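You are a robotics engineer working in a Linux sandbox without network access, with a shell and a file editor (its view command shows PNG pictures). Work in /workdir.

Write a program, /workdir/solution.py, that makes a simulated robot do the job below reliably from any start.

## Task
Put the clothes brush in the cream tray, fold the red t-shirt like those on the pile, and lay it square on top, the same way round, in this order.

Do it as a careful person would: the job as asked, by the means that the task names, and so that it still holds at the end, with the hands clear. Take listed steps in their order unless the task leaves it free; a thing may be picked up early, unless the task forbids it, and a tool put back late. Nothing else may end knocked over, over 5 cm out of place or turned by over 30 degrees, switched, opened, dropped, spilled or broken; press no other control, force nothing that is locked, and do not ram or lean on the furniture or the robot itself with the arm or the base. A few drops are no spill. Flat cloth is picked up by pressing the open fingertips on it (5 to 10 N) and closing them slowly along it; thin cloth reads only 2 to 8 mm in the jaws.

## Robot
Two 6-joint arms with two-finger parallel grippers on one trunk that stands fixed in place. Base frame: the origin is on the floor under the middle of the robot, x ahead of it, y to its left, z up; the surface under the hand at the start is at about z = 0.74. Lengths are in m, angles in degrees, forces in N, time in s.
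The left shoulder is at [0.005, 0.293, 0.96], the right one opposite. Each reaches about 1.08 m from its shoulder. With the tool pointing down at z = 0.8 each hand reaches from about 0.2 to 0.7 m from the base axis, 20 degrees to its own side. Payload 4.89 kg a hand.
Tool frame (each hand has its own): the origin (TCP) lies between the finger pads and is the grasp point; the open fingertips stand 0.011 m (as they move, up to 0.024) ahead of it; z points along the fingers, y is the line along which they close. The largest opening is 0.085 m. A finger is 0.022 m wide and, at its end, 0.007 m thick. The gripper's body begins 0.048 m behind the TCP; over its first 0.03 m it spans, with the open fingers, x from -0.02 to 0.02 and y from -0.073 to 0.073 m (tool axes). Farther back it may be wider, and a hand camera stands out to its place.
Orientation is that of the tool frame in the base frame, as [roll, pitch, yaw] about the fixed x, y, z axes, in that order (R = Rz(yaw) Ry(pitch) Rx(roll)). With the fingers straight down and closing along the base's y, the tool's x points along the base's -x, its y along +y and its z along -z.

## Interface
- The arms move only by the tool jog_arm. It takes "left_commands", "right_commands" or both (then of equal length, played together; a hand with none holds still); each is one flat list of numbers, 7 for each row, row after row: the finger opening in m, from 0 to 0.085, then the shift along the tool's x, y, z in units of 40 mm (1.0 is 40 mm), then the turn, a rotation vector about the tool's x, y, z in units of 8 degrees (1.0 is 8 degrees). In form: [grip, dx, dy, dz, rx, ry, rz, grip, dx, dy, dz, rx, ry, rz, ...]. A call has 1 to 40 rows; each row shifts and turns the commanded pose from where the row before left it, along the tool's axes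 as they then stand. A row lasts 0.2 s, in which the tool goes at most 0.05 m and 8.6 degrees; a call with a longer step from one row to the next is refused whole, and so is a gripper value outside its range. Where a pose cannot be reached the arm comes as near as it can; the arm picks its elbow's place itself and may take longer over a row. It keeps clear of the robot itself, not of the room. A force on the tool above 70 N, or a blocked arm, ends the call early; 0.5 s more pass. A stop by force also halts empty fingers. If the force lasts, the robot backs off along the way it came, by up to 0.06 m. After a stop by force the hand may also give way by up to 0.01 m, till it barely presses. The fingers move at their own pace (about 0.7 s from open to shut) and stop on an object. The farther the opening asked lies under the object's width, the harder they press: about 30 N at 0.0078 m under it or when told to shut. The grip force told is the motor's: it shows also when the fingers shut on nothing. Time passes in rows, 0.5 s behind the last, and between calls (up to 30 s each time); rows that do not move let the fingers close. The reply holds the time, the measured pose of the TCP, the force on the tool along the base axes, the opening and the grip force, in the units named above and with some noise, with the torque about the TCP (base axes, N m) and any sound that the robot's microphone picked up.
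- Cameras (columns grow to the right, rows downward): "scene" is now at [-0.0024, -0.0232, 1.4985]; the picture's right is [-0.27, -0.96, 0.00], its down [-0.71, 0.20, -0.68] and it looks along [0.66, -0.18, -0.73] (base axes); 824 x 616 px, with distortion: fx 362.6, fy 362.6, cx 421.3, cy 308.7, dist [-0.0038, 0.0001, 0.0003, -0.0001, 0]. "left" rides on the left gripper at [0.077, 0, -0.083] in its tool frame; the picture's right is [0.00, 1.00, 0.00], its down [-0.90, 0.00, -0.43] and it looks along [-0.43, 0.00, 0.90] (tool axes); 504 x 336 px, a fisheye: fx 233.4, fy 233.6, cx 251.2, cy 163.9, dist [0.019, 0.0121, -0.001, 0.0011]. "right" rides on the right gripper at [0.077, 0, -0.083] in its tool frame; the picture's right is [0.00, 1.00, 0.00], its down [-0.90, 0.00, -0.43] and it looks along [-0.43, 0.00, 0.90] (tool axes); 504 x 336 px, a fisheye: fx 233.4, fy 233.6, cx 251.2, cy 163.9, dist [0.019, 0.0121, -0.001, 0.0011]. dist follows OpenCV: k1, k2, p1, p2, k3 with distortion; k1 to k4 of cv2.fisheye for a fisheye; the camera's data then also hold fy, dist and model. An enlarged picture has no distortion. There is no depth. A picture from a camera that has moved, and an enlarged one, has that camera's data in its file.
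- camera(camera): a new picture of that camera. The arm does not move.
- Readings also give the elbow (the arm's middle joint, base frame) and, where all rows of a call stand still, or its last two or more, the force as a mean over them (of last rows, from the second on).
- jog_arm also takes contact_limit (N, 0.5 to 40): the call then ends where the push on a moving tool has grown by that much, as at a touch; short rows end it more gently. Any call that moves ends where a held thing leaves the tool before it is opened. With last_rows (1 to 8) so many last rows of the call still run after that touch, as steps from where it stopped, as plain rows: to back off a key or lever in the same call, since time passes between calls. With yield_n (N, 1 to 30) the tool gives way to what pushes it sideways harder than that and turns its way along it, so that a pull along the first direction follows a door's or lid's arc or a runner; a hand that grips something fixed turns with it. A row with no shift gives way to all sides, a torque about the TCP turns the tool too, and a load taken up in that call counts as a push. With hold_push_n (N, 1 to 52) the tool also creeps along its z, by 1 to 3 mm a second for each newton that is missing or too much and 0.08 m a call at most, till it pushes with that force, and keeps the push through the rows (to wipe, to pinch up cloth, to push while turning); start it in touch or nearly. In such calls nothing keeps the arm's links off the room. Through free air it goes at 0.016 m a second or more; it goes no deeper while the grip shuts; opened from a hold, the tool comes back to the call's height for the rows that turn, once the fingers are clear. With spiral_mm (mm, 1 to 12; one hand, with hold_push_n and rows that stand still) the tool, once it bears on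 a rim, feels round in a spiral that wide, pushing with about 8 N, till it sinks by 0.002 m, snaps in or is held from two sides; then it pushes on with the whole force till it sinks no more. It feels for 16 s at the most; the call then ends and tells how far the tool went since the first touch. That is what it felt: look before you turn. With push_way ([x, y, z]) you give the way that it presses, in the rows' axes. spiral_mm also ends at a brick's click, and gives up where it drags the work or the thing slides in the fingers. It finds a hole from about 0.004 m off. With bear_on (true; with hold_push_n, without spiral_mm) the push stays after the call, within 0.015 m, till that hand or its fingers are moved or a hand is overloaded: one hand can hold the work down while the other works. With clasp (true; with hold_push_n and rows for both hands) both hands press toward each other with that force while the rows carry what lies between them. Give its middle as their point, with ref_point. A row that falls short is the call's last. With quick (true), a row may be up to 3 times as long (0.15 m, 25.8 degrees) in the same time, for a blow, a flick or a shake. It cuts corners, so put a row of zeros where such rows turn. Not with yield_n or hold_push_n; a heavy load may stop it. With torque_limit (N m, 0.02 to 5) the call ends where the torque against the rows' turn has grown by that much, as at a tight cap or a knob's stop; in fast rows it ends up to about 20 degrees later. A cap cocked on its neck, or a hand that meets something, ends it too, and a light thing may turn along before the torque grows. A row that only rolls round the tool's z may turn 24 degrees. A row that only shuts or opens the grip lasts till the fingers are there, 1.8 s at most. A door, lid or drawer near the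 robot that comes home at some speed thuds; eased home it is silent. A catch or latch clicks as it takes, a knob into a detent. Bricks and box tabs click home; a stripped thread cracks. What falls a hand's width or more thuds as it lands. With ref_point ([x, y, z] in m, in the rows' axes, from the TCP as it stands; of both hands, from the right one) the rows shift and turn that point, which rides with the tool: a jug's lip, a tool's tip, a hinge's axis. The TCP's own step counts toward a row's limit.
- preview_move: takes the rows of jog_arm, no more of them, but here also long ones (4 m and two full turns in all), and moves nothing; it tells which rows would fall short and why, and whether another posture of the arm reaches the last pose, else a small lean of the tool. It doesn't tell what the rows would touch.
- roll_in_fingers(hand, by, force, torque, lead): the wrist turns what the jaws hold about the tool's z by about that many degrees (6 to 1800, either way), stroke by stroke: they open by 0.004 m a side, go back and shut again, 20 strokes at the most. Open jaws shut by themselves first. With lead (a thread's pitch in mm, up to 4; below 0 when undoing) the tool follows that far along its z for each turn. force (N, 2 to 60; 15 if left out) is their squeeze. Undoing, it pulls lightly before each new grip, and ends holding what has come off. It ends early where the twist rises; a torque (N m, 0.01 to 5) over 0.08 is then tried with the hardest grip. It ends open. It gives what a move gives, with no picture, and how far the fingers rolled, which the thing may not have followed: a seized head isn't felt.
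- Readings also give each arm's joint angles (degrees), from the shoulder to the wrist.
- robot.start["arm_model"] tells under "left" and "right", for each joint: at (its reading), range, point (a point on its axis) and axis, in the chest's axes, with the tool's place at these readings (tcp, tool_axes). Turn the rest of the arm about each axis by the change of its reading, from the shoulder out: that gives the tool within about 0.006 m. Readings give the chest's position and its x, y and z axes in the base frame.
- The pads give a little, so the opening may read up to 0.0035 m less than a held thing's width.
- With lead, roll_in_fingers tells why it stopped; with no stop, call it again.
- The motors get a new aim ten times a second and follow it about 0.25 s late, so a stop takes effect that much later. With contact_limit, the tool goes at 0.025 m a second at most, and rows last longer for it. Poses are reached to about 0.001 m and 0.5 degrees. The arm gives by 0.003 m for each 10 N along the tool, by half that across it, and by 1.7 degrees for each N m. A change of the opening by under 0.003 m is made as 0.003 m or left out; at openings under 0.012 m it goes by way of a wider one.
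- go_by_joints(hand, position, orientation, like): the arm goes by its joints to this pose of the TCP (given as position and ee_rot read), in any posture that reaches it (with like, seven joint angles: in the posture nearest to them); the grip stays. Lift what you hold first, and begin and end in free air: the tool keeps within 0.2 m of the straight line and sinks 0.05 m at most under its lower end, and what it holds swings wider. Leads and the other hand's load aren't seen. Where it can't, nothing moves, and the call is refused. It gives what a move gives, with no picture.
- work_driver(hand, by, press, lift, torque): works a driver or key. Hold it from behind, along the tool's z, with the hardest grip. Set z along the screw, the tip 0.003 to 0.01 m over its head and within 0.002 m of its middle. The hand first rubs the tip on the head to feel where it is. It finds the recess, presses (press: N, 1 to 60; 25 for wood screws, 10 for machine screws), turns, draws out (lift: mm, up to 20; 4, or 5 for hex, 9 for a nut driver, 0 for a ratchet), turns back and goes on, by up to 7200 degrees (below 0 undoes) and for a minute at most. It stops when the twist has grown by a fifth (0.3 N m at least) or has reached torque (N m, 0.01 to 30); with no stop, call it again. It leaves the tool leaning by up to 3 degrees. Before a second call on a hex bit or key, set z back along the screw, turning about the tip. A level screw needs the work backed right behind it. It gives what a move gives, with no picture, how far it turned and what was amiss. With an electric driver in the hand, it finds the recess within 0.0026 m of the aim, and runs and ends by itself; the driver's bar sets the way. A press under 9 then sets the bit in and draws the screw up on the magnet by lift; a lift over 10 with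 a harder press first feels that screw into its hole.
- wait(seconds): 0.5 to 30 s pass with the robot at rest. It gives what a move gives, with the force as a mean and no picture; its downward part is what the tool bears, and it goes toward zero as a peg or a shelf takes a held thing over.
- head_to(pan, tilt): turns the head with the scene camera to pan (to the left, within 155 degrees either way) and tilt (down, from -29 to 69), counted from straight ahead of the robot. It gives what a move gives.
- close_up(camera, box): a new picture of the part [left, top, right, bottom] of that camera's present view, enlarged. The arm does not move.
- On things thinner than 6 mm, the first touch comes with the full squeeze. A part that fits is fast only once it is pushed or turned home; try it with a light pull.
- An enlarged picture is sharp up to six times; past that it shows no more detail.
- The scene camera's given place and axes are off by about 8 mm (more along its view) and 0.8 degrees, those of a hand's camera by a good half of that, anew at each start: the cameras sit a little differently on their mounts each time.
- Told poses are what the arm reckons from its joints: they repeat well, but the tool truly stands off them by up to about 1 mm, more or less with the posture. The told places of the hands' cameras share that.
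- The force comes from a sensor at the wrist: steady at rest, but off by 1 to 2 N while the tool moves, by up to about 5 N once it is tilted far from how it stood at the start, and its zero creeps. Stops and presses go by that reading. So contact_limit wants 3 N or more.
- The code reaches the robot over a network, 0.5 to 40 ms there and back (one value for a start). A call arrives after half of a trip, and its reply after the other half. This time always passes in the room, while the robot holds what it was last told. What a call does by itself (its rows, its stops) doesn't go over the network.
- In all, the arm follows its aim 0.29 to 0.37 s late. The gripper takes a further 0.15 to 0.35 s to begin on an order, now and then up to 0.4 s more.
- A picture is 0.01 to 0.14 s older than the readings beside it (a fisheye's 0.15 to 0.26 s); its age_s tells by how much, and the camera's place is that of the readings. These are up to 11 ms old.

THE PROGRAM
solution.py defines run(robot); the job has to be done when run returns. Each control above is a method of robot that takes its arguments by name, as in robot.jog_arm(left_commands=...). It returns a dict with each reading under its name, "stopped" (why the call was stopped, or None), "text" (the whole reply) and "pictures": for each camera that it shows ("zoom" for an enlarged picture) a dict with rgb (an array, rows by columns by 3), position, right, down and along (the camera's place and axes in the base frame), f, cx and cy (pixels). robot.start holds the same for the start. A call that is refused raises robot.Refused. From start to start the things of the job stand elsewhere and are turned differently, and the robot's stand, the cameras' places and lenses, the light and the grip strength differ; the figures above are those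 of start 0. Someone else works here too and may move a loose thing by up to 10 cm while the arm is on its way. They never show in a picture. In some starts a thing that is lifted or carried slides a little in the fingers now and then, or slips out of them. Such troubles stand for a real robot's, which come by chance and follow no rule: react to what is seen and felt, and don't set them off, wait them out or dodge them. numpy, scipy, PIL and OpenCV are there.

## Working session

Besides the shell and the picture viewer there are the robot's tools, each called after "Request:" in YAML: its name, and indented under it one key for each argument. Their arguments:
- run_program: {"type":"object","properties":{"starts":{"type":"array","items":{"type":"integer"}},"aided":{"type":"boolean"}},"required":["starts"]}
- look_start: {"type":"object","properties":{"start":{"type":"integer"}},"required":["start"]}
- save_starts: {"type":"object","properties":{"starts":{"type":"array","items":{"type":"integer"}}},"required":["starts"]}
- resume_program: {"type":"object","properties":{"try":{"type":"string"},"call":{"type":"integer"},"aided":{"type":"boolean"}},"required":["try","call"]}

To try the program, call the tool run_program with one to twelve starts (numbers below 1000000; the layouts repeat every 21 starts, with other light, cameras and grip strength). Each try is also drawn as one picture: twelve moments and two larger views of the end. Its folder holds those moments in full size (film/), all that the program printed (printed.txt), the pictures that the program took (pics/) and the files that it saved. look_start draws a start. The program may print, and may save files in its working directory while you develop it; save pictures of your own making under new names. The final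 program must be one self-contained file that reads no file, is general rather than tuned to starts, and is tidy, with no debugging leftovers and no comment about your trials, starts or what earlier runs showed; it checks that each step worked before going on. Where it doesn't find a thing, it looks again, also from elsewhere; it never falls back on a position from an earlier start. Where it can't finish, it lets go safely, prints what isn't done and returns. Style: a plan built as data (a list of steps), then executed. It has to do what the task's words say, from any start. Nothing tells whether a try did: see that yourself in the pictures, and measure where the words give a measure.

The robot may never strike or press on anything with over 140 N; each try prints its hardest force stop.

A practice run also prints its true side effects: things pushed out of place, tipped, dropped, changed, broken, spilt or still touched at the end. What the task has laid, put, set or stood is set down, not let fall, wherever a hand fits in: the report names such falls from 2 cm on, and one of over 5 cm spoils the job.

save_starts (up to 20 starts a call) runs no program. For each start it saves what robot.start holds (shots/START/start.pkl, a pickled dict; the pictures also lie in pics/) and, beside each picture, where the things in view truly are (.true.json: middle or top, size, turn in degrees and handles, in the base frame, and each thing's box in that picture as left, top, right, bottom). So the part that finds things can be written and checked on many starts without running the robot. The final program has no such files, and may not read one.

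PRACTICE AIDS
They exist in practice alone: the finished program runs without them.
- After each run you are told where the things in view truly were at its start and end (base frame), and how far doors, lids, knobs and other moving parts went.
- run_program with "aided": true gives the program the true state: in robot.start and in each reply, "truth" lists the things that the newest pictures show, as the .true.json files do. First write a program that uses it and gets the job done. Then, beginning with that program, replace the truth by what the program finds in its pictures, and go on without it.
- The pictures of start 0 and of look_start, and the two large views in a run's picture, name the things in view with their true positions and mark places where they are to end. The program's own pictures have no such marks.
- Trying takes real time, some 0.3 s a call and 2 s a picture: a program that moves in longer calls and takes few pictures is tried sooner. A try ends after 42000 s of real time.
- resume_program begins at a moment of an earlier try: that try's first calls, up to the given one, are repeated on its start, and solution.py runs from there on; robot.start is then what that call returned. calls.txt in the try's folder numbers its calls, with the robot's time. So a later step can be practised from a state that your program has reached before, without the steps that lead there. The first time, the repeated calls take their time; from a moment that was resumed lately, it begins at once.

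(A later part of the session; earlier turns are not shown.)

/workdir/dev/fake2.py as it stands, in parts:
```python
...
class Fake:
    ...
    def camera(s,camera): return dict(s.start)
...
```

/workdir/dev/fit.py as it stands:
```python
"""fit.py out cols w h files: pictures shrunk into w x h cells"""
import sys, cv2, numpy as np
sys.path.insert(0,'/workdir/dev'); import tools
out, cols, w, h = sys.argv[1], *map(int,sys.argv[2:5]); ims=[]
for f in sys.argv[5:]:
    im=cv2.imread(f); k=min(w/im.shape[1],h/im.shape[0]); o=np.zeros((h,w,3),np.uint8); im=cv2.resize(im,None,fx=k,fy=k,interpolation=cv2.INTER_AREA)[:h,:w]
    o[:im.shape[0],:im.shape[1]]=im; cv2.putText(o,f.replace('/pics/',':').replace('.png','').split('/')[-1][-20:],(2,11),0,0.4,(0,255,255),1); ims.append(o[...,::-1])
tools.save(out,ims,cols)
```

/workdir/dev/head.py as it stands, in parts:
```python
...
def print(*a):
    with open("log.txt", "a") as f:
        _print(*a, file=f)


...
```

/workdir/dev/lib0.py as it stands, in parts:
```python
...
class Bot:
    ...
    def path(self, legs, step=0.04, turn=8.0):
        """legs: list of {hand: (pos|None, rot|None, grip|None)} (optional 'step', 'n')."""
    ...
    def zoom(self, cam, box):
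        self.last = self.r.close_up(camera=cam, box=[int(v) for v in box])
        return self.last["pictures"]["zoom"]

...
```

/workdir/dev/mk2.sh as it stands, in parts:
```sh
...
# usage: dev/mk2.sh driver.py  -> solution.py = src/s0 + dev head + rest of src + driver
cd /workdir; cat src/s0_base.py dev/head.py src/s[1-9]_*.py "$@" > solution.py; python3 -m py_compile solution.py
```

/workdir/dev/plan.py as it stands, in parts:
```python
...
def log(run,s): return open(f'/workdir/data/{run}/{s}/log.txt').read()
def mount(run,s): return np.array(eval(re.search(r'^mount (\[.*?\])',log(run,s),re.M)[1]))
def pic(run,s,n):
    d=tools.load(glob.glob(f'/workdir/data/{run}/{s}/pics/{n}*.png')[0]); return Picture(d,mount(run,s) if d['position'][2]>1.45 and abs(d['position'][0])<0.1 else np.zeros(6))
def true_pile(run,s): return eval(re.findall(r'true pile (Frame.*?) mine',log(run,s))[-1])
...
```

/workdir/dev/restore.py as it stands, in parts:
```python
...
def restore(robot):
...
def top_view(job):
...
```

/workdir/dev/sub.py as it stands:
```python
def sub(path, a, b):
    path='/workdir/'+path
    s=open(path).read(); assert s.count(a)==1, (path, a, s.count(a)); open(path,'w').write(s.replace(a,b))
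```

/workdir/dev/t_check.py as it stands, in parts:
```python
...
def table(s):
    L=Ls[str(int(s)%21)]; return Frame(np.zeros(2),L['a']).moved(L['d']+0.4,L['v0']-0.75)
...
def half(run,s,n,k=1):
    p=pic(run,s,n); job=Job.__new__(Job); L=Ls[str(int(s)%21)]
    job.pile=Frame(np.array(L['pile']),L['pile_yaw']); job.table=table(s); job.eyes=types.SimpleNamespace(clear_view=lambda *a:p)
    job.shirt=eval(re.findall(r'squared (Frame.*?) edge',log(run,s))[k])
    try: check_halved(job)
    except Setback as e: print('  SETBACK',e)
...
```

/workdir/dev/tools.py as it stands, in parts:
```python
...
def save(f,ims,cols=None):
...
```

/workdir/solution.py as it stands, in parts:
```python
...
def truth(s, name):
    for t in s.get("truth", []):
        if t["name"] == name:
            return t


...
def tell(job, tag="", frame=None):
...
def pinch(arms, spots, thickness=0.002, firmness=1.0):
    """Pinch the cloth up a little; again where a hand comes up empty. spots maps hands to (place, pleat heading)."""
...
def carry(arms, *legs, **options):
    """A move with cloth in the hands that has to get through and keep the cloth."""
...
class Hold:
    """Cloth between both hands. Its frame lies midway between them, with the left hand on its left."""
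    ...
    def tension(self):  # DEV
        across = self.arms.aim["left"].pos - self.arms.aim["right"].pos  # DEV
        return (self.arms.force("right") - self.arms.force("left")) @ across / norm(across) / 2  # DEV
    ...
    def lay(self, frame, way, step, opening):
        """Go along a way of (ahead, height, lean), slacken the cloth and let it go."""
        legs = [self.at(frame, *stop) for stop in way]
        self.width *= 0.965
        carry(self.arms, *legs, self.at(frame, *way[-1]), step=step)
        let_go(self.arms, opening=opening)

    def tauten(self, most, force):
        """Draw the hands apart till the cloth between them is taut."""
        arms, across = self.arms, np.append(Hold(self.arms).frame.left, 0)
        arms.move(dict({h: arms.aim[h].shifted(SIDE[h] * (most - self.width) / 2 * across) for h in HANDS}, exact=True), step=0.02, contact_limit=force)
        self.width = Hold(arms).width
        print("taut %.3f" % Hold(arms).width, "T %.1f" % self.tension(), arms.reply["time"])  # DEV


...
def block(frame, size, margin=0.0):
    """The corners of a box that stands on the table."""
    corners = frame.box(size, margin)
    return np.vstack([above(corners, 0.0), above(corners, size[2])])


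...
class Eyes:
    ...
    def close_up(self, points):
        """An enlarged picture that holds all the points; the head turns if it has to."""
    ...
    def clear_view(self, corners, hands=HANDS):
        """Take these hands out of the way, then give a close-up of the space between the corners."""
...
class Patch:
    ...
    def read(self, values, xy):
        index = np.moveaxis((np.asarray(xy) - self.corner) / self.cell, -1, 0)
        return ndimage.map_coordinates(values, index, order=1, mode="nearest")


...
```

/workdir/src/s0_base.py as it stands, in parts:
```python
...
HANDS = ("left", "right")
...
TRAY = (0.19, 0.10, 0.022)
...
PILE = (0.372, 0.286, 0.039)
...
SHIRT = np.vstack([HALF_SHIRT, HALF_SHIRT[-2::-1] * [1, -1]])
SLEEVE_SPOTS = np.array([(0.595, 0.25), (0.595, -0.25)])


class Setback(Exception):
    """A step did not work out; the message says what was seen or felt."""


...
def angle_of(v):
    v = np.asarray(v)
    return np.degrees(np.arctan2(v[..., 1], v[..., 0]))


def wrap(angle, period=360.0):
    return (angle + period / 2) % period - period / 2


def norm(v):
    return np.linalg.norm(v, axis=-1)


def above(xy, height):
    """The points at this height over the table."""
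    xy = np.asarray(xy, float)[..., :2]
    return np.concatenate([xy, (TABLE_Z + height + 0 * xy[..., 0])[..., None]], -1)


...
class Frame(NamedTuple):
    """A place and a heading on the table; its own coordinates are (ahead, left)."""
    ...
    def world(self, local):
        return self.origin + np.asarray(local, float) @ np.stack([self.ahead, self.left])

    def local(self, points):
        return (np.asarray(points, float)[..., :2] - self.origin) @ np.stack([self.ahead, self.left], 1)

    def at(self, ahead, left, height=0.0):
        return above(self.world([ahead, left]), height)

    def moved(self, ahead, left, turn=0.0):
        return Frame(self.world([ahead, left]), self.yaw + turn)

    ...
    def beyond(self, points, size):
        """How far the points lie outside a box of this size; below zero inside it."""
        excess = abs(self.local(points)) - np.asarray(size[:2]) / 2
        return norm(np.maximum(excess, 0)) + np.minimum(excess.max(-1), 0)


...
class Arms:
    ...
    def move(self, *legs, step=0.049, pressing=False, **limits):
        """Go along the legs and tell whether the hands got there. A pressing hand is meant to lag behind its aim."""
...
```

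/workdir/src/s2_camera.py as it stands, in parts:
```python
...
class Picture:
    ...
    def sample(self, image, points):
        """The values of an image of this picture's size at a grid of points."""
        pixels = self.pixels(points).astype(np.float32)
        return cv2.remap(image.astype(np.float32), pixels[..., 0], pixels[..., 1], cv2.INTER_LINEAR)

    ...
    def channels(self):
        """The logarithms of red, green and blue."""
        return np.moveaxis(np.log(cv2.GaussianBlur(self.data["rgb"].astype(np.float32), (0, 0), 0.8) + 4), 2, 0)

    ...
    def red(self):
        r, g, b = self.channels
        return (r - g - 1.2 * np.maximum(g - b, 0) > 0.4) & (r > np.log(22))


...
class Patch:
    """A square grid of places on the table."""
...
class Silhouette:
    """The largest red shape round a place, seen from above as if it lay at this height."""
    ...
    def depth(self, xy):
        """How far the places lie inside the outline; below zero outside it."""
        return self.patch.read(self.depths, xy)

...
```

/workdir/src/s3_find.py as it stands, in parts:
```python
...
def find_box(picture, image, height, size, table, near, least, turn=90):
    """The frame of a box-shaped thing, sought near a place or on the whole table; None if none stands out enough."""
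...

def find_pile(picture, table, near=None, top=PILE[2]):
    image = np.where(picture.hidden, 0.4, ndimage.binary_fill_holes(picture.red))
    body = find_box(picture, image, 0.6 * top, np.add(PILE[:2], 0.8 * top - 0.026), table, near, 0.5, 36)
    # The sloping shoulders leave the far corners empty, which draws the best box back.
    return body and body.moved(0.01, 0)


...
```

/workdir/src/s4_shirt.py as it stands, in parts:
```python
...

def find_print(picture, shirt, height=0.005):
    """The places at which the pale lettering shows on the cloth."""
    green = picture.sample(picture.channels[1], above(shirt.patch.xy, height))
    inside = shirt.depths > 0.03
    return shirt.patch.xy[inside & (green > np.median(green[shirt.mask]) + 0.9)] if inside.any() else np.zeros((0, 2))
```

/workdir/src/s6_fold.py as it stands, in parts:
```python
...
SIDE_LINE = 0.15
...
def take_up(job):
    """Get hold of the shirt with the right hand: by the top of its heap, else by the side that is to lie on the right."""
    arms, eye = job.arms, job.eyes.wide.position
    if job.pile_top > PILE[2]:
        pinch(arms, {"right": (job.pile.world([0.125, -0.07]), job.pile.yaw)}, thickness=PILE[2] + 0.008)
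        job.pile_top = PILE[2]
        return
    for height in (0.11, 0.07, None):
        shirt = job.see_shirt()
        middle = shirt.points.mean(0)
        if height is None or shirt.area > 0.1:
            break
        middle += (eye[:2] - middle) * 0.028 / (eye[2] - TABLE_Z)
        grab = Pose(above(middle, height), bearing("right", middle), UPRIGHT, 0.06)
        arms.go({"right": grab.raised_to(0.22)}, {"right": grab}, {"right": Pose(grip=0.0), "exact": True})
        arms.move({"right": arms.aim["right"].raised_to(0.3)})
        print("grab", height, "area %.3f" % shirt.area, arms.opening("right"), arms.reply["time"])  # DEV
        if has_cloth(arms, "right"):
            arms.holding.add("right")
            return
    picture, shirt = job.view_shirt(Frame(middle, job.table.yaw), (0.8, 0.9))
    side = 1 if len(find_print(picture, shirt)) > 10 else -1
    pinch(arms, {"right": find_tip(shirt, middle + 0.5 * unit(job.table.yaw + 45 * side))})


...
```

View /tmp/m.png

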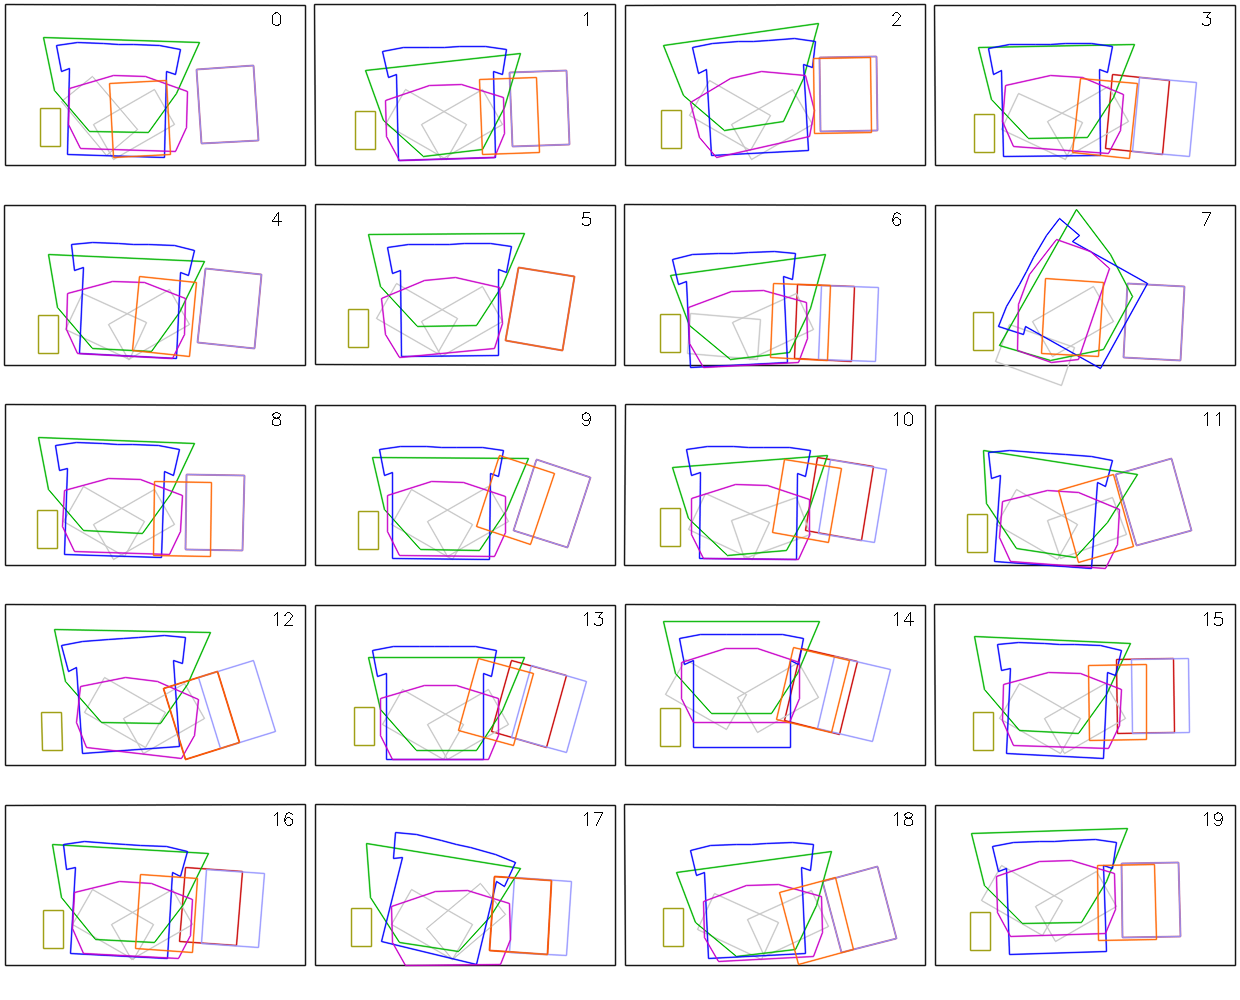

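```bash
cd /workdir && cat dev/restore.py dev/lay.py dev/e20.py dev/tools.py | head -170; for s in 0 3 6 9 12; do grep -n "close_up\|head_to" data/027/$s/calls.txt | awk -F: '{print $2}' | awk '{printf "%s@%s%s ", $1,$2,substr($4,1,1)}' | cut -c150-; echo; done; ls data/025 data/021; grep -h "true pile" data/025/*/log.txt data/021/*/log.txt
```

```text
MOUNTS = {5: [0.0029, -0.0079, -0.0032, -0.0034, -0.005, 0.0157], 13: [0.0035, 0.0027, 0.0018, 0.0093, -0.0063, 0.01], 4: [-0.0146, -0.0078, 0.0075, -0.0006, 0.0016, -0.0084],
          2: [0.0017, 0.009, 0.0057, -0.0009, 0.0012, -0.0117], 1: [-0.0004, 0.0045, 0.001, -0.0032, -0.0022, 0.0005],
          19: [0.008, 0.0021, -0.0016, 0.0005, 0.0068, -0.0192], 8: [0.0016, -0.0116, 0.0125, -0.0028, -0.0011, 0.0041]}


def restore(robot):
    job = Job(robot)
    T = robot.camera(camera="scene")
    tray = truth(T, "cream tray")
    k = min(LAYOUTS, key=lambda k: norm(np.array(LAYOUTS[k]["tray"][:2]) - tray["centre"][:2]))
    L = LAYOUTS[k]
    job.layout = int(k)
    job.eyes.mount = np.array(MOUNTS[int(k)])
    job.see_table(job.eyes.look())
    job.tray = Frame(np.array(tray["centre"][:2]), tray["yaw"] + 90)
    job.pile = job.pile_home = Frame(np.array(L["pile"]), L["pile_yaw"])
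    for t in T["truth"]:
        if t["name"] == "folded red t-shirt" and t["centre"][2] > 0.76:
            job.pile = Frame(np.array(t["centre"][:2]), t["yaw"] + 90)
    job.arms.holding = {h for h in HANDS if job.arms.aim[h].grip == 0 and has_cloth(job.arms, h)}
    print("restored", k, job.table, job.pile, job.arms.holding)
    return job


def top_view(job):
    pile = job.pile
    job.arms.move({"right": job.arms.aim["right"].raised_to(0.25)})
    for left in (0.04, -0.04):
        job.arms.move({"right": Pose(pile.at(0.02, left, 0.3), pile.yaw, -10 * pile.ahead, 0.085)})
        job.arms.robot.close_up(camera="right", box=[132, 10, 372, 250])
    job.eyes.clear_view(block(pile, PILE, 0.05))
    print("true pile", pile, "mine")
    tell(job, "end", pile)


LAYOUTS = {'0': {'tray': [0.581, 0.167, 0.751], 'pile': [0.7424278364746343, -0.7118083512077559], 'pile_yaw': 6.5}, '1': {'tray': [0.69, 0.476, 0.751], 'pile': [0.7644049963548057, -0.3993639252592954], 'pile_yaw': -0.5}, '2': {'tray': [0.577, 0.545, 0.751], 'pile': [0.6582891291600463, -0.3537124630948175], 'pile_yaw': -5.5}, '3': {'tray': [0.578, 0.265, 0.751], 'pile': [0.6467649031067365, -0.5009003506466613], 'pile_yaw': -7.5}, '4': {'tray': [0.623, 0.334, 0.751], 'pile': [0.8324049963548058, -0.5573639252592953], 'pile_yaw': -0.5}, '5': {'tray': [0.552, 0.564, 0.751], 'pile': [0.63690469038422, -0.34451522578501914], 'pile_yaw': -10.5}, '6': {'tray': [0.748, 0.369, 0.751], 'pile': [0.7307649031067365, -0.4019003506466613], 'pile_yaw': -7.5}, '7': {'tray': [0.831, -0.143, 0.751], 'pile': [0.30129468889208577, -0.814939219643078], 'pile_yaw': -44.5}, '8': {'tray': [0.553, 0.391, 0.751], 'pile': [0.7040729622220887, -0.43730912763222296], 'pile_yaw': 3.5}, '9': {'tray': [0.615, 0.416, 0.751], 'pile': [0.762608117565135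, -0.49848239623005886], 'pile_yaw': -17.5}, '10': {'tray': [0.676, 0.414, 0.751], 'pile': [0.835487626304387, -0.429461073976054], 'pile_yaw': -8.5}, '11': {'tray': [0.643, 0.474, 0.751], 'pile': [0.914631459811092, -0.37661262416332814], 'pile_yaw': 23.5}, '12': {'tray': [0.47, 0.646, 0.751], 'pile': [0.5802898090537679, -0.09807973330644976], 'pile_yaw': 19.5}, '13': {'tray': [0.651, 0.353, 0.751], 'pile': [0.7653002694614407, -0.4697508826134732], 'pile_yaw': -15.5}, '14': {'tray': [0.454, 0.354, 0.751], 'pile': [0.6369652519145008, -0.3999258598689901], 'pile_yaw': -13.5}, '15': {'tray': [0.512, 0.416, 0.751], 'pile': [0.7573241515027967, -0.37966141988311874], 'pile_yaw': 5.5}, '16': {'tray': [0.592, 0.309, 0.751], 'pile': [0.7929261436472809, -0.4591032647982223], 'pile_yaw': 2.5}, '17': {'tray': [0.608, 0.577, 0.751], 'pile': [0.7802057465262848, -0.20149509667328322], 'pile_yaw': 4.5}, '18': {'tray': [0.726, 0.48, 0.751], 'pile': [0.7276472324630899, -0.45313542145838326], 'pile_yaw': 9.5}, '19': {'tray': [0.502, 0.41, 0.751], 'pile': [0.6089939069655952, -0.45076729333691046], 'pile_yaw': -2.5}}


def run(robot):
    job = restore(robot)
    arms, eyes = job.arms, job.eyes
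    job.shirt = Frame(np.array([0.422, 0.134]), 6.9)
    length = see_halved(job)
    slide_pile(job, 0.08)
    for t in robot.camera(camera="scene")["truth"]:
        if t["name"] == "folded red t-shirt" and t["centre"][2] > 0.76:
            print("mine", job.pile)
            job.pile = Frame(np.array(t["centre"][:2]), t["yaw"] + 90)
    print("true pile", job.pile, "mine")
    stations = {"left": 0.025, "right": 0.28}
    pinch(arms, {h: (job.shirt.world([stations[h], 0.15]), job.shirt.yaw) for h in HANDS}, thickness=0.004, firmness=3)
    hold = Hold(arms)
    carry(arms, hold.at(hold.frame, 0, 0.1))
    hold.tauten(hold.width + 0.03, 5)
    carry(arms, *(hold.at(hold.frame, *stop) for stop in [(-0.09, 0.3), (-0.15, 0.5), (-0.15, 0.57)]), step=0.04)
    site = job.pile.moved(np.mean(list(stations.values())) - length / 2, 0, 90)
    tell(job, "side hold T %.1f" % hold.tension(), job.pile)

    def way(stops, step=0.03):
        arms.move(*(hold.at(site, ahead, PILE[2] + height, lean) for ahead, height, lean in stops), step=step)

    def shot(tag):
        eyes.close_up(block(job.pile, (0.372, 0.286, 0.1), 0.08))
        tell(job, tag + " T %.1f" % hold.tension(), job.pile)

    arc = [(-0.13, 0.275, -30), (0.0, 0.17, -35), (0.09, 0.08, -45), (0.15, 0.036, -50)]
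    low = [(-0.1, 0.18, -30), (0.02, 0.10, -35), (0.08, 0.055, -45), (0.15, 0.036, -50)]
    flat = [(0.36, 0.52, 0), (0.2, 0.33, -10), (0.0, 0.16, -30), (-0.14, 0.16, -30), (-0.24, 0.30, -30)]
    drag = [(0.3, 0.52, 0), (0.1, 0.33, -20), (-0.24, 0.30, -30)]
    ways = {"C": (drag, arc), "D": (drag + [(-0.24, 0.17, -30)], low), "E": (flat, low), "B": (flat, arc)}
    for name, (out, back) in ways.items():
        way(out, 0.04)
        shot(name + " turn")
        way(back)
        robot.close_up(camera="left", box=[0, 0, 360, 336])
        shot(name)
        if name != "B":
            way([(0.05, 0.17, -30), (-0.05, 0.28, -30), (-0.03, 0.45, -20), (0.05, 0.53, 0)], 0.045)
    hold.width -= 0.01
    way(back[-1:])
    let_go(arms, opening=0.025)
    top_view(job)
import sys, json, pickle, glob
import numpy as np, cv2
sys.path.insert(0,'/workdir/dev')
from lib0 import project, plan_view, red
def load(f):
    d=json.load(open(f.replace('.png','.json')))
    d={k:(np.array(v) if isinstance(v,list) else v) for k,v in d.items()}
    d['rgb']=cv2.imread(f)[...,::-1].copy()
    return d
def gridview(f,z,x0,x1,y0,y1,res=0.001,grid=0.1):
    v=plan_view(load(f),z,x0,x1,y0,y1,res)
    o=v.copy()
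    for x in np.arange(np.ceil(x0/grid)*grid,x1,grid):
        r=int((x1-x)/res); cv2.line(o,(0,r),(o.shape[1],r),(255,255,0),1); cv2.putText(v,'%.1f'%x,(2,r),0,0.4,(0,0,0),1)
    for y in np.arange(np.ceil(y0/grid)*grid,y1,grid):
        c=int((y1-y)/res); cv2.line(o,(c,0),(c,o.shape[0]),(255,255,0),1); cv2.putText(v,'%.1f'%y,(c,12),0,0.4,(0,0,0),1)
    return cv2.addWeighted(v,0.7,o,0.3,0)
def save(f,ims,cols=None):
    if isinstance(ims,list):
        cols=cols or len(ims)
        h=max(i.shape[0] for i in ims); w=max(i.shape[1] for i in ims)
        W=np.zeros((h*((len(ims)+cols-1)//cols),w*cols,3),np.uint8)
        for k,i in enumerate(ims): W[(k//cols)*h:(k//cols)*h+i.shape[0],(k%cols)*w:(k%cols)*w+i.shape[1]]=i
        ims=W
    cv2.imwrite(f,ims[...,::-1])
5h 46@53.5c 48@57.2h 50@57.2c 51@58.8h 53@58.8c 55@61.4h 57@61.4c 64@74.5c 69@83.3h 71@83.3c 73@85.8c 75@89.7h 77@89.7c 79@95.3c 81@97.7h 83@97.7c 92@119.8c 105@142.7c 118@166.1c 130@191.9c 142@217.6c 154@240.9c 157@242.4c 159@246.8c 164@262.6c 168@277.5c 172@288.1c 188@318.5c 191@318.6c 195@321.8c 201@340.9c 233@381.3c 237@395.1c 241@409.0c 

2c 48@64.1c 50@65.3c 59@84.5c 73@109.0c 86@133.0c 98@158.2c 111@184.5c 123@209.4c 126@211.7c 128@213.3c 132@226.7c 146@255.7c 149@255.9c 154@260.8c 159@275.1c 173@299.4c 187@324.2c 199@350.1c 225@392.8c 229@403.3c 

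c 52@63.9c 53@64.0c 54@64.1c 58@75.9c 59@76.0c 68@97.8c 81@121.1c 92@147.2c 104@172.6c 116@197.4c 119@198.8c 121@201.1c 125@213.1c 139@242.9c 142@243.0c 143@243.0c 148@254.5c 

c 51@62.9c 53@65.1c 54@65.2c 55@65.3c 64@87.0c 77@109.8c 89@136.5c 102@164.9c 114@189.9c 117@191.5c 119@193.4c 123@204.1c 138@236.1c 141@236.2c 143@237.7c 148@251.6c 

c 50@59.2c 51@59.3c 52@59.4c 53@59.5c 57@68.6c 59@70.8c 69@93.7c 82@116.1c 93@142.9c 106@172.8c 118@197.0c 121@198.3c 123@200.1c 127@211.2c 143@244.7c 146@244.8c 148@247.0c 

data/021:
0
1
13
19
2
8

data/025:
13
3
4
5
6
8
true pile Frame(origin=array([ 0.799, -0.321]), yaw=-9.0) mine Frame(origin=array([ 0.795, -0.329]), yaw=-9.5)
true pile Frame(origin=array([ 0.845, -0.229]), yaw=2.0) mine Frame(origin=array([ 0.846, -0.232]), yaw=1.0)
true pile Frame(origin=array([ 0.635, -0.343]), yaw=-11.0) mine Frame(origin=array([ 0.635, -0.345]), yaw=-11.75)
true pile Frame(origin=array([ 0.708, -0.323]), yaw=7.0) mine Frame(origin=array([ 0.707, -0.332]), yaw=7.5)
true pile Frame(origin=array([ 0.761, -0.302]), yaw=1.0) mine Frame(origin=array([ 0.76, -0.31]), yaw=3.0)
true pile Frame(origin=array([ 0.756, -0.396]), yaw=-2.0) mine Frame(origin=array([ 0.768, -0.403]), yaw=-4.5)
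true pile Frame(origin=array([ 0.609, -0.39 ]), yaw=-1.0) mine Frame(origin=array([ 0.609, -0.394]), yaw=-3.0)
true pile Frame(origin=array([ 0.598, -0.444]), yaw=-4.0) mine Frame(origin=array([ 0.604, -0.449]), yaw=-9.0)
true pile Frame(origin=array([ 0.656, -0.353]), yaw=-6.0) mine Frame(origin=array([ 0.656, -0.354]), yaw=-6.75)
true pile Frame(origin=array([ 0.656, -0.353]), yaw=-6.0) mine Frame(origin=array([ 0.666, -0.361]), yaw=-7.25)
```

```bash
cd /workdir && cat > dev/t_print.py <<'E'
import sys; sys.path.insert(0,'/workdir/dev')
from plan import *
import builtins
cases=[]
for run in ('027','025','021'):
    for s in os.listdir(f'/workdir/data/{run}'):
        L=log(run,s)
        if 'true pile' not in L: continue
        F=true_pile(run,s)
        for f in sorted(glob.glob(f'/workdir/data/{run}/{s}/pics/*zoom.png'))[::-1]:
            n=os.path.basename(f)[:3]; p=pic(run,s,n)
            patch=Patch(F.origin,0.15,0.002); g=above(patch.xy,PILE[2])
            inside=F.beyond(patch.xy,(0.24,0.2))<0
            green=p.sample(p.channels[1],g); red=p.sample(p.red,g)
            if red[inside].mean()<0.75 or (p.sample(p.hidden,g)[inside]>0).mean()>0.05: continue
            w=np.clip((green-np.median(green[inside])-0.5)/0.6,0,1)*inside
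            if w.sum()<100: continue
            q=F.local(patch.xy).reshape(-1,2); w=w.ravel(); m=w@q/w.sum(); C=np.cov(q.T,aweights=w); e,v=np.linalg.eigh(C)
            print(run,s,n,'area %.0f'%w.sum(),m.round(4),'sd',np.sqrt(e).round(4),'ang %.1f'%wrap(angle_of(v[:,0]),180))
E
python3 dev/t_print.py
```

```text
027 3 182 area 963 [0.003 0.013] sd [0.025 0.041] ang 0.1
027 3 177 area 967 [0.003 0.013] sd [0.025 0.041] ang 0.1
027 3 174 area 970 [0.003 0.013] sd [0.025 0.041] ang 0.1
027 3 159 area 1213 [-0.035  0.001] sd [0.025 0.039] ang 3.1
027 3 106 area 1934 [-0.016 -0.015] sd [0.032 0.11 ] ang -54.0
027 3 072 area 1175 [-0.061 -0.04 ] sd [0.023 0.095] ang -52.4
027 9 170 area 1127 [0.003 0.004] sd [0.027 0.04 ] ang 13.1
027 9 168 area 1127 [0.003 0.005] sd [0.027 0.039] ang 12.9
027 9 165 area 1127 [0.003 0.005] sd [0.027 0.039] ang 13.0
027 9 149 area 1220 [-0.037  0.001] sd [0.025 0.039] ang 1.3
027 6 170 area 1058 [0.008 0.001] sd [0.027 0.04 ] ang 9.4
027 6 169 area 1045 [0.007 0.001] sd [0.027 0.04 ] ang 8.9
027 6 166 area 1047 [0.007 0.   ] sd [0.027 0.04 ] ang 8.9
027 6 151 area 1159 [-0.035  0.001] sd [0.025 0.039] ang 2.2
027 0 198 area 1273 [-0.036  0.002] sd [0.025 0.039] ang 3.7
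027 0 193 area 822 [-0.04  -0.055] sd [0.022 0.035] ang -36.2
027 0 188 area 1261 [-0.03   0.011] sd [0.025 0.039] ang 4.1
027 0 177 area 732 [-0.029  0.055] sd [0.021 0.034] ang 32.9
027 0 106 area 1064 [ 0.015 -0.013] sd [0.031 0.11 ] ang -54.8
027 12 175 area 1076 [-0.006 -0.015] sd [0.026 0.039] ang 6.9
027 12 173 area 1074 [-0.006 -0.015] sd [0.026 0.039] ang 7.3
027 12 170 area 1075 [-0.006 -0.015] sd [0.026 0.039] ang 7.2
027 12 153 area 1241 [-0.032  0.   ] sd [0.025 0.039] ang 3.5
027 12 062 area 1244 [-0.034 -0.007] sd [0.025 0.039] ang 4.4
027 12 061 area 1242 [-0.034 -0.007] sd [0.025 0.039] ang 4.4
027 12 026 area 2503 [-0.029  0.022] sd [0.033 0.043] ang -16.4
027 12 023 area 2382 [-0.029  0.023] sd [0.033 0.043] ang -16.3
027 12 022 area 2383 [-0.029  0.023] sd [0.033 0.043] ang -16.2
027 12 007 area 2535 [-0.029  0.023] sd [0.033 0.043] ang -19.6
027 12 006 area 2536 [-0.029  0.023] sd [0.033 0.043] ang -19.4
027 12 005 area 2527 [-0.029  0.023] sd [0.033 0.043] ang -19.5
025 5 148 area 911 [ 0.008 -0.003] sd [0.021 0.042] ang -7.4
025 5 145 area 912 [ 0.008 -0.003] sd [0.021 0.042] ang -7.2
025 5 143 area 1368 [-0.013 -0.   ] sd [0.027 0.043] ang -0.7
025 5 122 area 1221 [-0.036  0.003] sd [0.025 0.039] ang 2.3
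025 5 047 area 1317 [-0.036  0.002] sd [0.025 0.039] ang 3.0
025 5 045 area 1201 [-0.036  0.002] sd [0.025 0.039] ang 2.5
025 5 026 area 2454 [-0.027  0.035] sd [0.033 0.045] ang -27.3
025 5 023 area 2309 [-0.027  0.037] sd [0.033 0.045] ang -27.5
025 5 022 area 2304 [-0.027  0.037] sd [0.032 0.045] ang -27.4
025 5 007 area 2117 [-0.024  0.042] sd [0.033 0.043] ang -28.2
025 5 006 area 2114 [-0.023  0.042] sd [0.033 0.043] ang -27.9
025 5 005 area 2128 [-0.024  0.042] sd [0.033 0.043] ang -28.2
025 13 155 area 1003 [ 0.005 -0.004] sd [0.025 0.04 ] ang -5.3
025 13 151 area 966 [ 0.004 -0.003] sd [0.025 0.04 ] ang -6.3
025 13 149 area 1341 [-0.009  0.009] sd [0.025 0.044] ang -4.6
025 13 130 area 1098 [-0.035  0.   ] sd [0.024 0.039] ang 2.1
025 4 176 area 1018 [0.016 0.017] sd [0.026 0.039] ang -0.1
025 4 172 area 989 [0.017 0.017] sd [0.026 0.039] ang -0.1
025 4 170 area 1152 [-0.008  0.019] sd [0.025 0.041] ang -3.4
025 4 150 area 1107 [-0.036  0.002] sd [0.025 0.039] ang 1.8
021 2 142 area 990 [-0.    -0.008] sd [0.028 0.036] ang 10.8
021 2 140 area 1316 [-0.03  -0.013] sd [0.026 0.04 ] ang -6.8
021 2 138 area 971 [-0.001 -0.007] sd [0.029 0.036] ang 10.7
021 2 135 area 974 [-0.001 -0.007] sd [0.029 0.036] ang 11.1
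021 2 133 area 1298 [-0.03  -0.014] sd [0.026 0.04 ] ang -7.3
021 2 117 area 1130 [-0.038  0.005] sd [0.025 0.038] ang 0.4
021 2 063 area 1391 [-0.036  0.003] sd [0.025 0.039] ang 2.5
021 2 042 area 1187 [-0.035  0.004] sd [0.024 0.039] ang 1.8
021 2 026 area 2307 [-0.024  0.035] sd [0.032 0.045] ang -24.9
021 2 023 area 2302 [-0.025  0.035] sd [0.032 0.044] ang -26.6
021 2 022 area 2306 [-0.025  0.035] sd [0.032 0.044] ang -26.7
021 2 007 area 1810 [-0.019  0.044] sd [0.032 0.042] ang -27.0
021 2 006 area 1801 [-0.019  0.044] sd [0.032 0.042] ang -26.9
021 2 005 area 1814 [-0.02   0.044] sd [0.032 0.042] ang -27.2
021 19 175 area 935 [ 0.001 -0.021] sd [0.027 0.038] ang 9.4
021 19 172 area 1410 [-0.028 -0.013] sd [0.026 0.039] ang -7.3
021 19 170 area 949 [ 0.    -0.021] sd [0.028 0.039] ang 12.5
021 19 167 area 1150 [0.02  0.002] sd [0.031 0.065] ang 25.5
021 19 163 area 1057 [0.014 0.014] sd [0.03  0.056] ang 24.7
021 19 161 area 1423 [-0.017  0.024] sd [0.03  0.054] ang 26.8
021 19 145 area 2401 [-0.009 -0.032] sd [0.051 0.075] ang 30.8
021 19 141 area 1145 [-0.028  0.   ] sd [0.025 0.039] ang 2.3
021 19 126 area 1434 [-0.027 -0.   ] sd [0.025 0.039] ang 3.2
021 19 058 area 1118 [-0.024 -0.001] sd [0.025 0.039] ang 2.8
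021 19 027 area 2359 [-0.017  0.029] sd [0.033 0.042] ang -27.1
021 19 023 area 2439 [-0.021  0.028] sd [0.033 0.043] ang -28.8
021 19 022 area 2438 [-0.021  0.027] sd [0.033 0.043] ang -28.2
021 19 007 area 2305 [-0.016  0.03 ] sd [0.033 0.042] ang -26.2
021 19 006 area 2297 [-0.017  0.03 ] sd [0.033 0.042] ang -26.3
021 19 005 area 2318 [-0.016  0.029] sd [0.033 0.042] ang -25.9
021 0 276 area 1097 [ 0.003 -0.007] sd [0.029 0.038] ang 6.6
021 0 273 area 1091 [ 0.003 -0.007] sd [0.029 0.038] ang 6.3
021 0 271 area 1316 [-0.022  0.008] sd [0.025 0.041] ang -1.5
021 0 257 area 1190 [-0.036  0.002] sd [0.025 0.039] ang 3.6
021 0 256 area 1167 [-0.035  0.002] sd [0.025 0.039] ang 3.3
021 0 175 area 1959 [-0.02  -0.045] sd [0.053 0.095] ang -60.7
021 0 144 area 1895 [-0.021 -0.045] sd [0.053 0.096] ang -60.5
021 0 111 area 1990 [-0.021 -0.046] sd [0.053 0.094] ang -61.5
021 0 078 area 1937 [-0.021 -0.046] sd [0.053 0.094] ang -61.4
021 0 060 area 1355 [-0.002 -0.034] sd [0.062 0.101] ang -62.1
021 0 053 area 1341 [-0.002 -0.034] sd [0.062 0.101] ang -62.3
021 0 037 area 1763 [-0.028 -0.048] sd [0.052 0.093] ang -63.3
021 0 009 area 1926 [-0.022 -0.044] sd [0.053 0.096] ang -61.1
021 0 007 area 1926 [-0.022 -0.044] sd [0.053 0.096] ang -61.2
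021 0 005 area 1930 [-0.022 -0.044] sd [0.053 0.095] ang -61.2
021 1 180 area 895 [ 0.014 -0.018] sd [0.027 0.037] ang -42.1
021 1 178 area 1127 [-0.017 -0.011] sd [0.024 0.04 ] ang -8.2
021 1 175 area 1061 [ 0.02  -0.018] sd [0.028 0.04 ] ang -43.0
021 1 145 area 1003 [-0.027  0.001] sd [0.024 0.04 ] ang 2.4
021 1 115 area 1154 [-0.029 -0.   ] sd [0.025 0.039] ang 3.3
021 1 081 area 1235 [-0.033  0.003] sd [0.026 0.038] ang 2.5
021 1 060 area 1016 [-0.027  0.002] sd [0.024 0.039] ang 2.4
021 1 045 area 975 [-0.026  0.002] sd [0.023 0.04 ] ang 2.3
021 1 023 area 2142 [-0.015  0.032] sd [0.031 0.043] ang -30.1
021 1 022 area 2142 [-0.015  0.032] sd [0.031 0.043] ang -30.4
```

```bash
cd /workdir && cat > dev/t_track.py <<'E'
import sys; sys.path.insert(0,'/workdir/dev')
from plan import *
ims=[]
for run,s,a,b in (('027','3','149','159'),('027','0','177','188'),('027','6','141','151'),('027','12','143','153'),('025','4','140','150')):
    fs=[os.path.basename(f)[:3] for f in sorted(glob.glob(f'/workdir/data/{run}/{s}/pics/*zoom.png'))]
    a=fs[fs.index(b)-3] if run=='027' else fs[fs.index(b)-3]
    L=log(run,s); F=eval(re.findall(r'squared (Frame.*?) edge',L.split('== fold_onto')[0])[-1])
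    pa,pb=pic(run,s,a),pic(run,s,b)
    A=Silhouette(pa,F.world([0.18,0]),half=0.5); B=Silhouette(pb,F.world([0.18,0]),half=0.5)
    x,l=np.meshgrid(np.arange(0.42,-0.06,-0.002),np.arange(0.38,-0.2,-0.002),indexing='ij'); g=above(F.world(np.stack([x,l],-1)),0.005)
    im=np.stack([pb.sample(pb.data['rgb'][...,c],g) for c in range(3)],-1).astype(np.uint8).copy()
    im[abs(A.depth(g[...,:2]))<0.001]=(0,255,0); im[::3,int((0.38-0.15)/0.002)]=(255,255,0)
    ims.append(im); print(s,a,b)
tools.save('/tmp/m.png',ims,5)
E
python3 dev/t_track.py
```

```text
3 149 159
0 177 188
6 141 151
12 143 153
4 128 150
```

View /tmp/m.png

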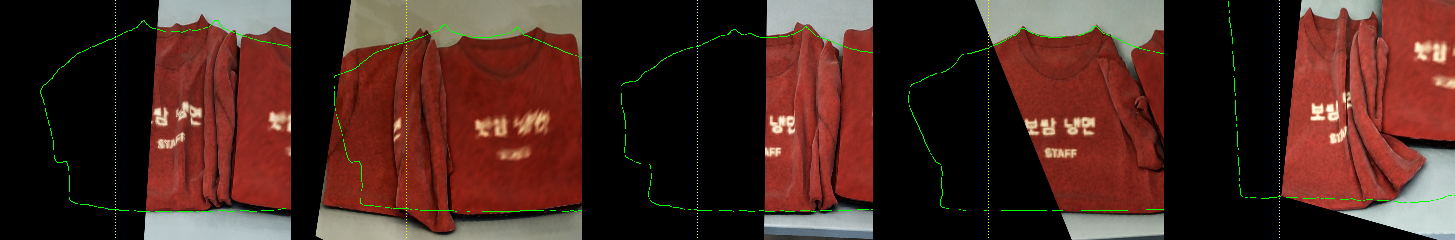

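```bash
cd /workdir && ls runs/027_start9/film runs/027_start12/film runs/027_start3/film | tr '\n' ' '; python3 dev/fit.py /tmp/m.png 2 600 450 runs/027_start6/film/10_229s.png data/027/6/pics/160_scene.png
```

```text
runs/027_start12/film: 00_0s.png 01_13s.png 02_35s.png 03_65s.png 04_85s.png 05_107s.png 06_123s.png 07_143s.png 08_170s.png 09_197s.png 10_229s.png 11_247s.png  runs/027_start3/film: 00_0s.png 01_26s.png 02_76s.png 03_102s.png 04_125s.png 05_158s.png 06_209s.png 07_256s.png 08_291s.png 09_317s.png 10_369s.png 11_403s.png  runs/027_start9/film: 00_0s.png 01_12s.png 02_37s.png 03_63s.png 04_87s.png 05_103s.png 06_126s.png 07_146s.png 08_165s.png 09_190s.png 10_225s.png 11_252s.png 
```

View /tmp/m.png

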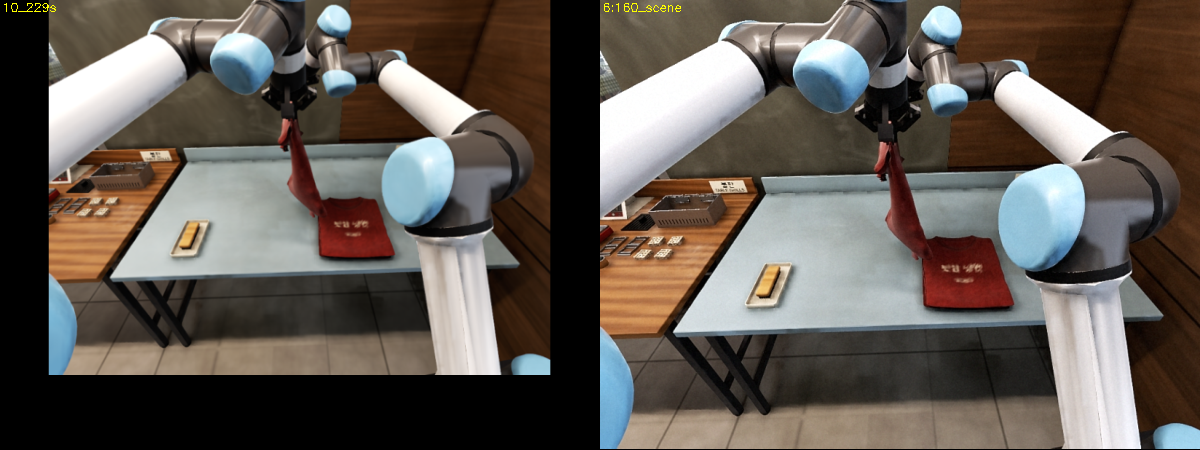

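```bash
cd /workdir && python3 - <<'E'
import sys; sys.path.insert(0,'dev')
from sub import sub
sub('src/s3_find.py','''def find_pile(picture, table, near=None, top=PILE[2]):
    image = np.where(picture.hidden, 0.4, ndimage.binary_fill_holes(picture.red))
    body = find_box(picture, image, 0.6 * top, np.add(PILE[:2], 0.8 * top - 0.026), table, near, 0.5, 36)
    # The sloping shoulders leave the far corners empty, which draws the best box back.
    return body and body.moved(0.01, 0)
''','''def find_print(picture, guess, height):
    """The frame of the pale lettering on a red shirt's chest; None unless all of it shows near the guess."""
    patch = Patch(guess.origin, 0.13, 0.002)
    green, cloth = (picture.sample(image, above(patch.xy, height)) for image in (picture.channels[1], picture.red))
    cloth = ndimage.binary_fill_holes(cloth > 0.5) & (norm(patch.xy - guess.origin) < 0.125)
    letters = patch.xy[cloth & (green > np.median(green[cloth]) + 0.8)] if cloth.any() else []
    if len(letters) < 500:
        return None
    spreads, axes = np.linalg.eigh(np.cov(letters.T))
    print("   print", len(letters), letters.mean(0), np.sqrt(spreads), "%.1f" % wrap(angle_of(axes[:, 0]), 180))  # DEV
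    if abs(np.sqrt(spreads) - [0.025, 0.04]).max() > 0.006:
        return None
    return Frame(letters.mean(0), guess.yaw + wrap(angle_of(axes[:, 0]) - PRINT_SLANT - guess.yaw, 180))


def find_pile(picture, table, near=None, top=PILE[2]):
    """The pile by its outline, and more exactly by its print while that is not covered."""
    image = np.where(picture.hidden, 0.4, ndimage.binary_fill_holes(picture.red))
    body = find_box(picture, image, 0.6 * top, np.add(PILE[:2], 0.8 * top - 0.026), table, near, 0.5, 36)
    for middle in (near, body and body.origin):
        if middle is not None and top == PILE[2]:
            lettering = find_print(picture, Frame(middle, table.yaw).moved(PRINT_ON_PILE, 0), top)
            if lettering:
                return lettering.moved(-PRINT_ON_PILE, 0)
    # The sloping shoulders leave the far corners empty, which draws the best box back.
    return body and body.moved(0.01, 0)
''')
sub('src/s0_base.py','''SLEEVE_SPOTS = np.array([(0.595, 0.25), (0.595, -0.25)])
''','''SLEEVE_SPOTS = np.array([(0.595, 0.25), (0.595, -0.25)])

# The lettering on the chest: its middle from the pile's middle, and the angle of its main axis.
PRINT_ON_PILE = -0.035
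PRINT_SLANT = 2.7
''')
sub('src/s4_shirt.py','def find_print(picture, shirt, height=0.005):','''def follow(shirt, frame, outline):
    """The frame near the given one that lays this piece of outline on the cloth's edge."""
    def misfit(move):
        return shirt.depth(frame.moved(*move).world(outline))

    rough = min(((0, left, 0) for left in np.arange(-0.1, 0.15, 0.01)), key=lambda move: abs(misfit(move)).mean())
    fit = least_squares(misfit, rough, loss="soft_l1", f_scale=0.003, x_scale=[0.01, 0.01, 3])
    print("   follow", fit.x, "%.4f" % abs(fit.fun).mean())  # DEV
    if abs(fit.fun).mean() > 0.008:
        raise Setback("the shirt no longer lies as it was laid")
    return frame.moved(*fit.x)


def find_letters(picture, shirt, height=0.005):''')
s=open('src/s6_fold.py').read().replace('find_print(','find_letters('); open('src/s6_fold.py','w').write(s)
import re
M={}
for k in (0,3,6,9,11,12): M[k]=eval(re.search(r'^mount (\[.*?\])',open(f'data/027/{k}/log.txt').read(),re.M)[1])
s=open('dev/restore.py').read()
s=s.replace('\n\ndef restore(robot):','\nMOUNTS.update(%r)\n\n\ndef restore(robot):'%M,1)
s=s[:s.index('def top_view')]+'''def top_view(job):
    pile = job.pile
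    picture = job.eyes.clear_view(block(pile, PILE, 0.07))
    print("true pile", pile, "mine")
    tell(job, "end", pile)
    f = find_print(picture, pile, 0.05)
    print("lettering", f and (pile.local(f.origin), f.yaw - pile.yaw))
'''
open('dev/restore.py','w').write(s)
E
cat > dev/e21.py <<'E'


HALVED = {6: ([0.563, -0.019], -3.5, 0.365, (0.259, 0.203)), 9: ([0.497, 0.034], 1.8, 0.371, (0.258, 0.197)),
          3: ([0.49, -0.097], -3.4, 0.377, (0.268, 0.203)), 12: ([0.378, 0.233], -0.9, 0.365, (0.286, 0.184))}


def run(robot):
    job = restore(robot)
    arms, eyes = job.arms, job.eyes
    origin, yaw, length, mark = HALVED[job.layout]
    shirt = Frame(np.array(origin), yaw)
    shift = shirt.local(truth(robot.camera(camera="scene"), "red t-shirt")["own_corners"][0]) - mark
    print("shift", shift)
    job.shirt = shirt.moved(*shift)
    arms.things = {PILE: job.pile, TRAY: job.tray}
    stations = {"left": NEAR, "right": min(length - 0.065, 0.66 - length)}
    pinch(arms, {h: (job.shirt.world([stations[h], SIDE_LINE]), job.shirt.yaw) for h in HANDS}, thickness=0.0035, firmness=3)
    hold = Hold(arms)
    carry(arms, hold.at(hold.frame, 0, 0.1))
    hold.tauten(hold.width + 0.03, 5)
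    hold.width += EASE
    site = job.pile.moved(np.mean(list(stations.values())) - length / 2, 0, 90)

    def shot(tag):
        eyes.close_up(block(job.pile.moved(-0.08, 0), (0.25, 0.45, 0.25), 0.02))
        tell(job, tag + " T %.1f" % hold.tension(), job.pile)

    carry(arms, hold.at(hold.frame, -0.09, 0.3), hold.at(hold.frame, -0.12, 0.5), hold.at(site, *WAYS[0][0]), step=0.04)
    shot("hang")
    for k, way in enumerate(WAYS[1:-1]):
        arms.move(*(hold.at(site, *stop) for stop in way), step=0.03)
        shot("part%d" % k)
    hold.lay(site, WAYS[-1], 0.03, 0.025)
    top_view(job)

E
cat > dev/x.sh <<'E'
#!/bin/bash
# x.sh driver 'extra python' : resume driver with parameters
cd /workdir; cat dev/restore.py dev/lay.py $1 > /tmp/drv.py; echo "$2" >> /tmp/drv.py; sh dev/mk2.sh /tmp/drv.py; python3 -m py_compile solution.py
E
sh dev/x.sh dev/e21.py 'NEAR=0.025; EASE=0
WAYS=[[(0.11,0.54,0)],[(0.10,0.45,-10),(-0.02,0.37,-20)],[(-0.14,0.27,-30),(-0.19,0.21,-30)],[(-0.19,0.335,-30)],[(-0.11,0.31,-30),(0.005,0.21,-35),(0.09,0.12,-45),(0.152,0.075,-50)]]'
```

```text
(no output)
```

Request:
resume_program:
  try: "027_start6"
  call: 125
  aided: true

```text
start 6: the program ran to its end; ended at 246 s after 27 calls; force stops 0; side effects: staff pile was pushed out of place; picture: runs/028_start6/film.png
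truly, at the start (base frame, m): clothes brush middle [0.698, -0.329, 0.794], turned -87.0 degrees; staff tray top [0.748, 0.369, 0.744], turned -96.0 degrees; red t-shirt middle [0.818, 0.013, 0.781], its own corners (two of the hem, then the upper outer ends) [[0.721, 0.118, 0.742], [0.827, 0.029, 0.741], [0.705, -0.012, 0.743], [0.796, 0.116, 0.741]], the middle of its top edge [0.936, -0.064, 0.749], 13% lying open; cream tray middle [0.748, 0.369, 0.751], turned -96.0 degrees; folded red t-shirt middle [0.728, -0.401, 0.769], turned -98.0 degrees; folded red t-shirt middle [0.744, -0.414, 0.749], turned -101.0 degrees
truly, at the end (base frame, m): clothes brush middle [0.752, 0.372, 0.759], turned -96.0 degrees; staff tray top [0.748, 0.369, 0.744], turned -96.0 degrees; red t-shirt middle [0.707, -0.287, 0.792], its own corners (two of the hem, then the upper outer ends) [[0.855, -0.239, 0.791], [0.815, -0.315, 0.781], [0.754, -0.244, 0.785], [0.77, -0.312, 0.791]], the middle of its top edge [0.897, -0.312, 0.781], 29% lying open; folded red t-shirt middle [0.722, -0.296, 0.769], turned -97.0 degrees; cream tray middle [0.748, 0.369, 0.751], turned -96.0 degrees; folded red t-shirt middle [0.74, -0.3, 0.749], turned -100.0 degrees
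```

Request:
resume_program:
  try: "027_start3"
  call: 132
  aided: true

```text
start 3: the program ran to its end; ended at 260 s after 27 calls; force stops 0; side effects: staff pile was pushed out of place; picture: runs/029_start3/film.png
truly, at the start (base frame, m): clothes brush middle [0.614, -0.428, 0.794], turned -87.0 degrees; staff tray top [0.578, 0.265, 0.744], turned -92.0 degrees; red t-shirt middle [0.72, -0.159, 0.781], its own corners (two of the hem, then the upper outer ends) [[0.579, -0.14, 0.742], [0.717, -0.141, 0.741], [0.649, -0.25, 0.743], [0.638, -0.094, 0.741]], the middle of its top edge [0.86, -0.144, 0.749], 13% lying open; folded red t-shirt middle [0.646, -0.5, 0.769], turned -98.0 degrees; cream tray middle [0.578, 0.265, 0.751], turned -92.0 degrees; folded red t-shirt middle [0.661, -0.514, 0.749], turned -100.0 degrees
truly, at the end (base frame, m): clothes brush middle [0.575, 0.268, 0.759], turned -91.0 degrees; staff tray top [0.578, 0.265, 0.744], turned -92.0 degrees; red t-shirt middle [0.615, -0.484, 0.774], its own corners (two of the hem, then the upper outer ends) [[0.742, -0.423, 0.797], [0.682, -0.515, 0.769], [0.69, -0.438, 0.78], [0.664, -0.522, 0.755]], the middle of its top edge [0.807, -0.503, 0.743], 27% lying open; cream tray middle [0.578, 0.265, 0.751], turned -92.0 degrees; folded red t-shirt middle [0.645, -0.337, 0.769], turned -98.0 degrees; folded red t-shirt middle [0.655, -0.36, 0.749], turned -101.0 degrees
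```

```bash
cd /workdir; ls -dlt --time-style=full-iso runs/02[89]*/* | awk '{print $7,$9}' | cut -c1-8,19-
```

```text
05:34:27 runs/029_start3/film
05:34:00 runs/029_start3/log.txt
05:34:00 runs/029_start3/pics
04:56:29 runs/029_start3/printed.txt
04:56:28 runs/029_start3/solution.py
04:55:36 runs/028_start6/film
04:54:57 runs/028_start6/log.txt
04:54:57 runs/028_start6/pics
04:24:32 runs/028_start6/printed.txt
04:24:31 runs/028_start6/solution.py
00:00:00 runs/028_start6/calls.txt
00:00:00 runs/028_start6/film.png
00:00:00 runs/029_start3/calls.txt
00:00:00 runs/029_start3/film.png
```

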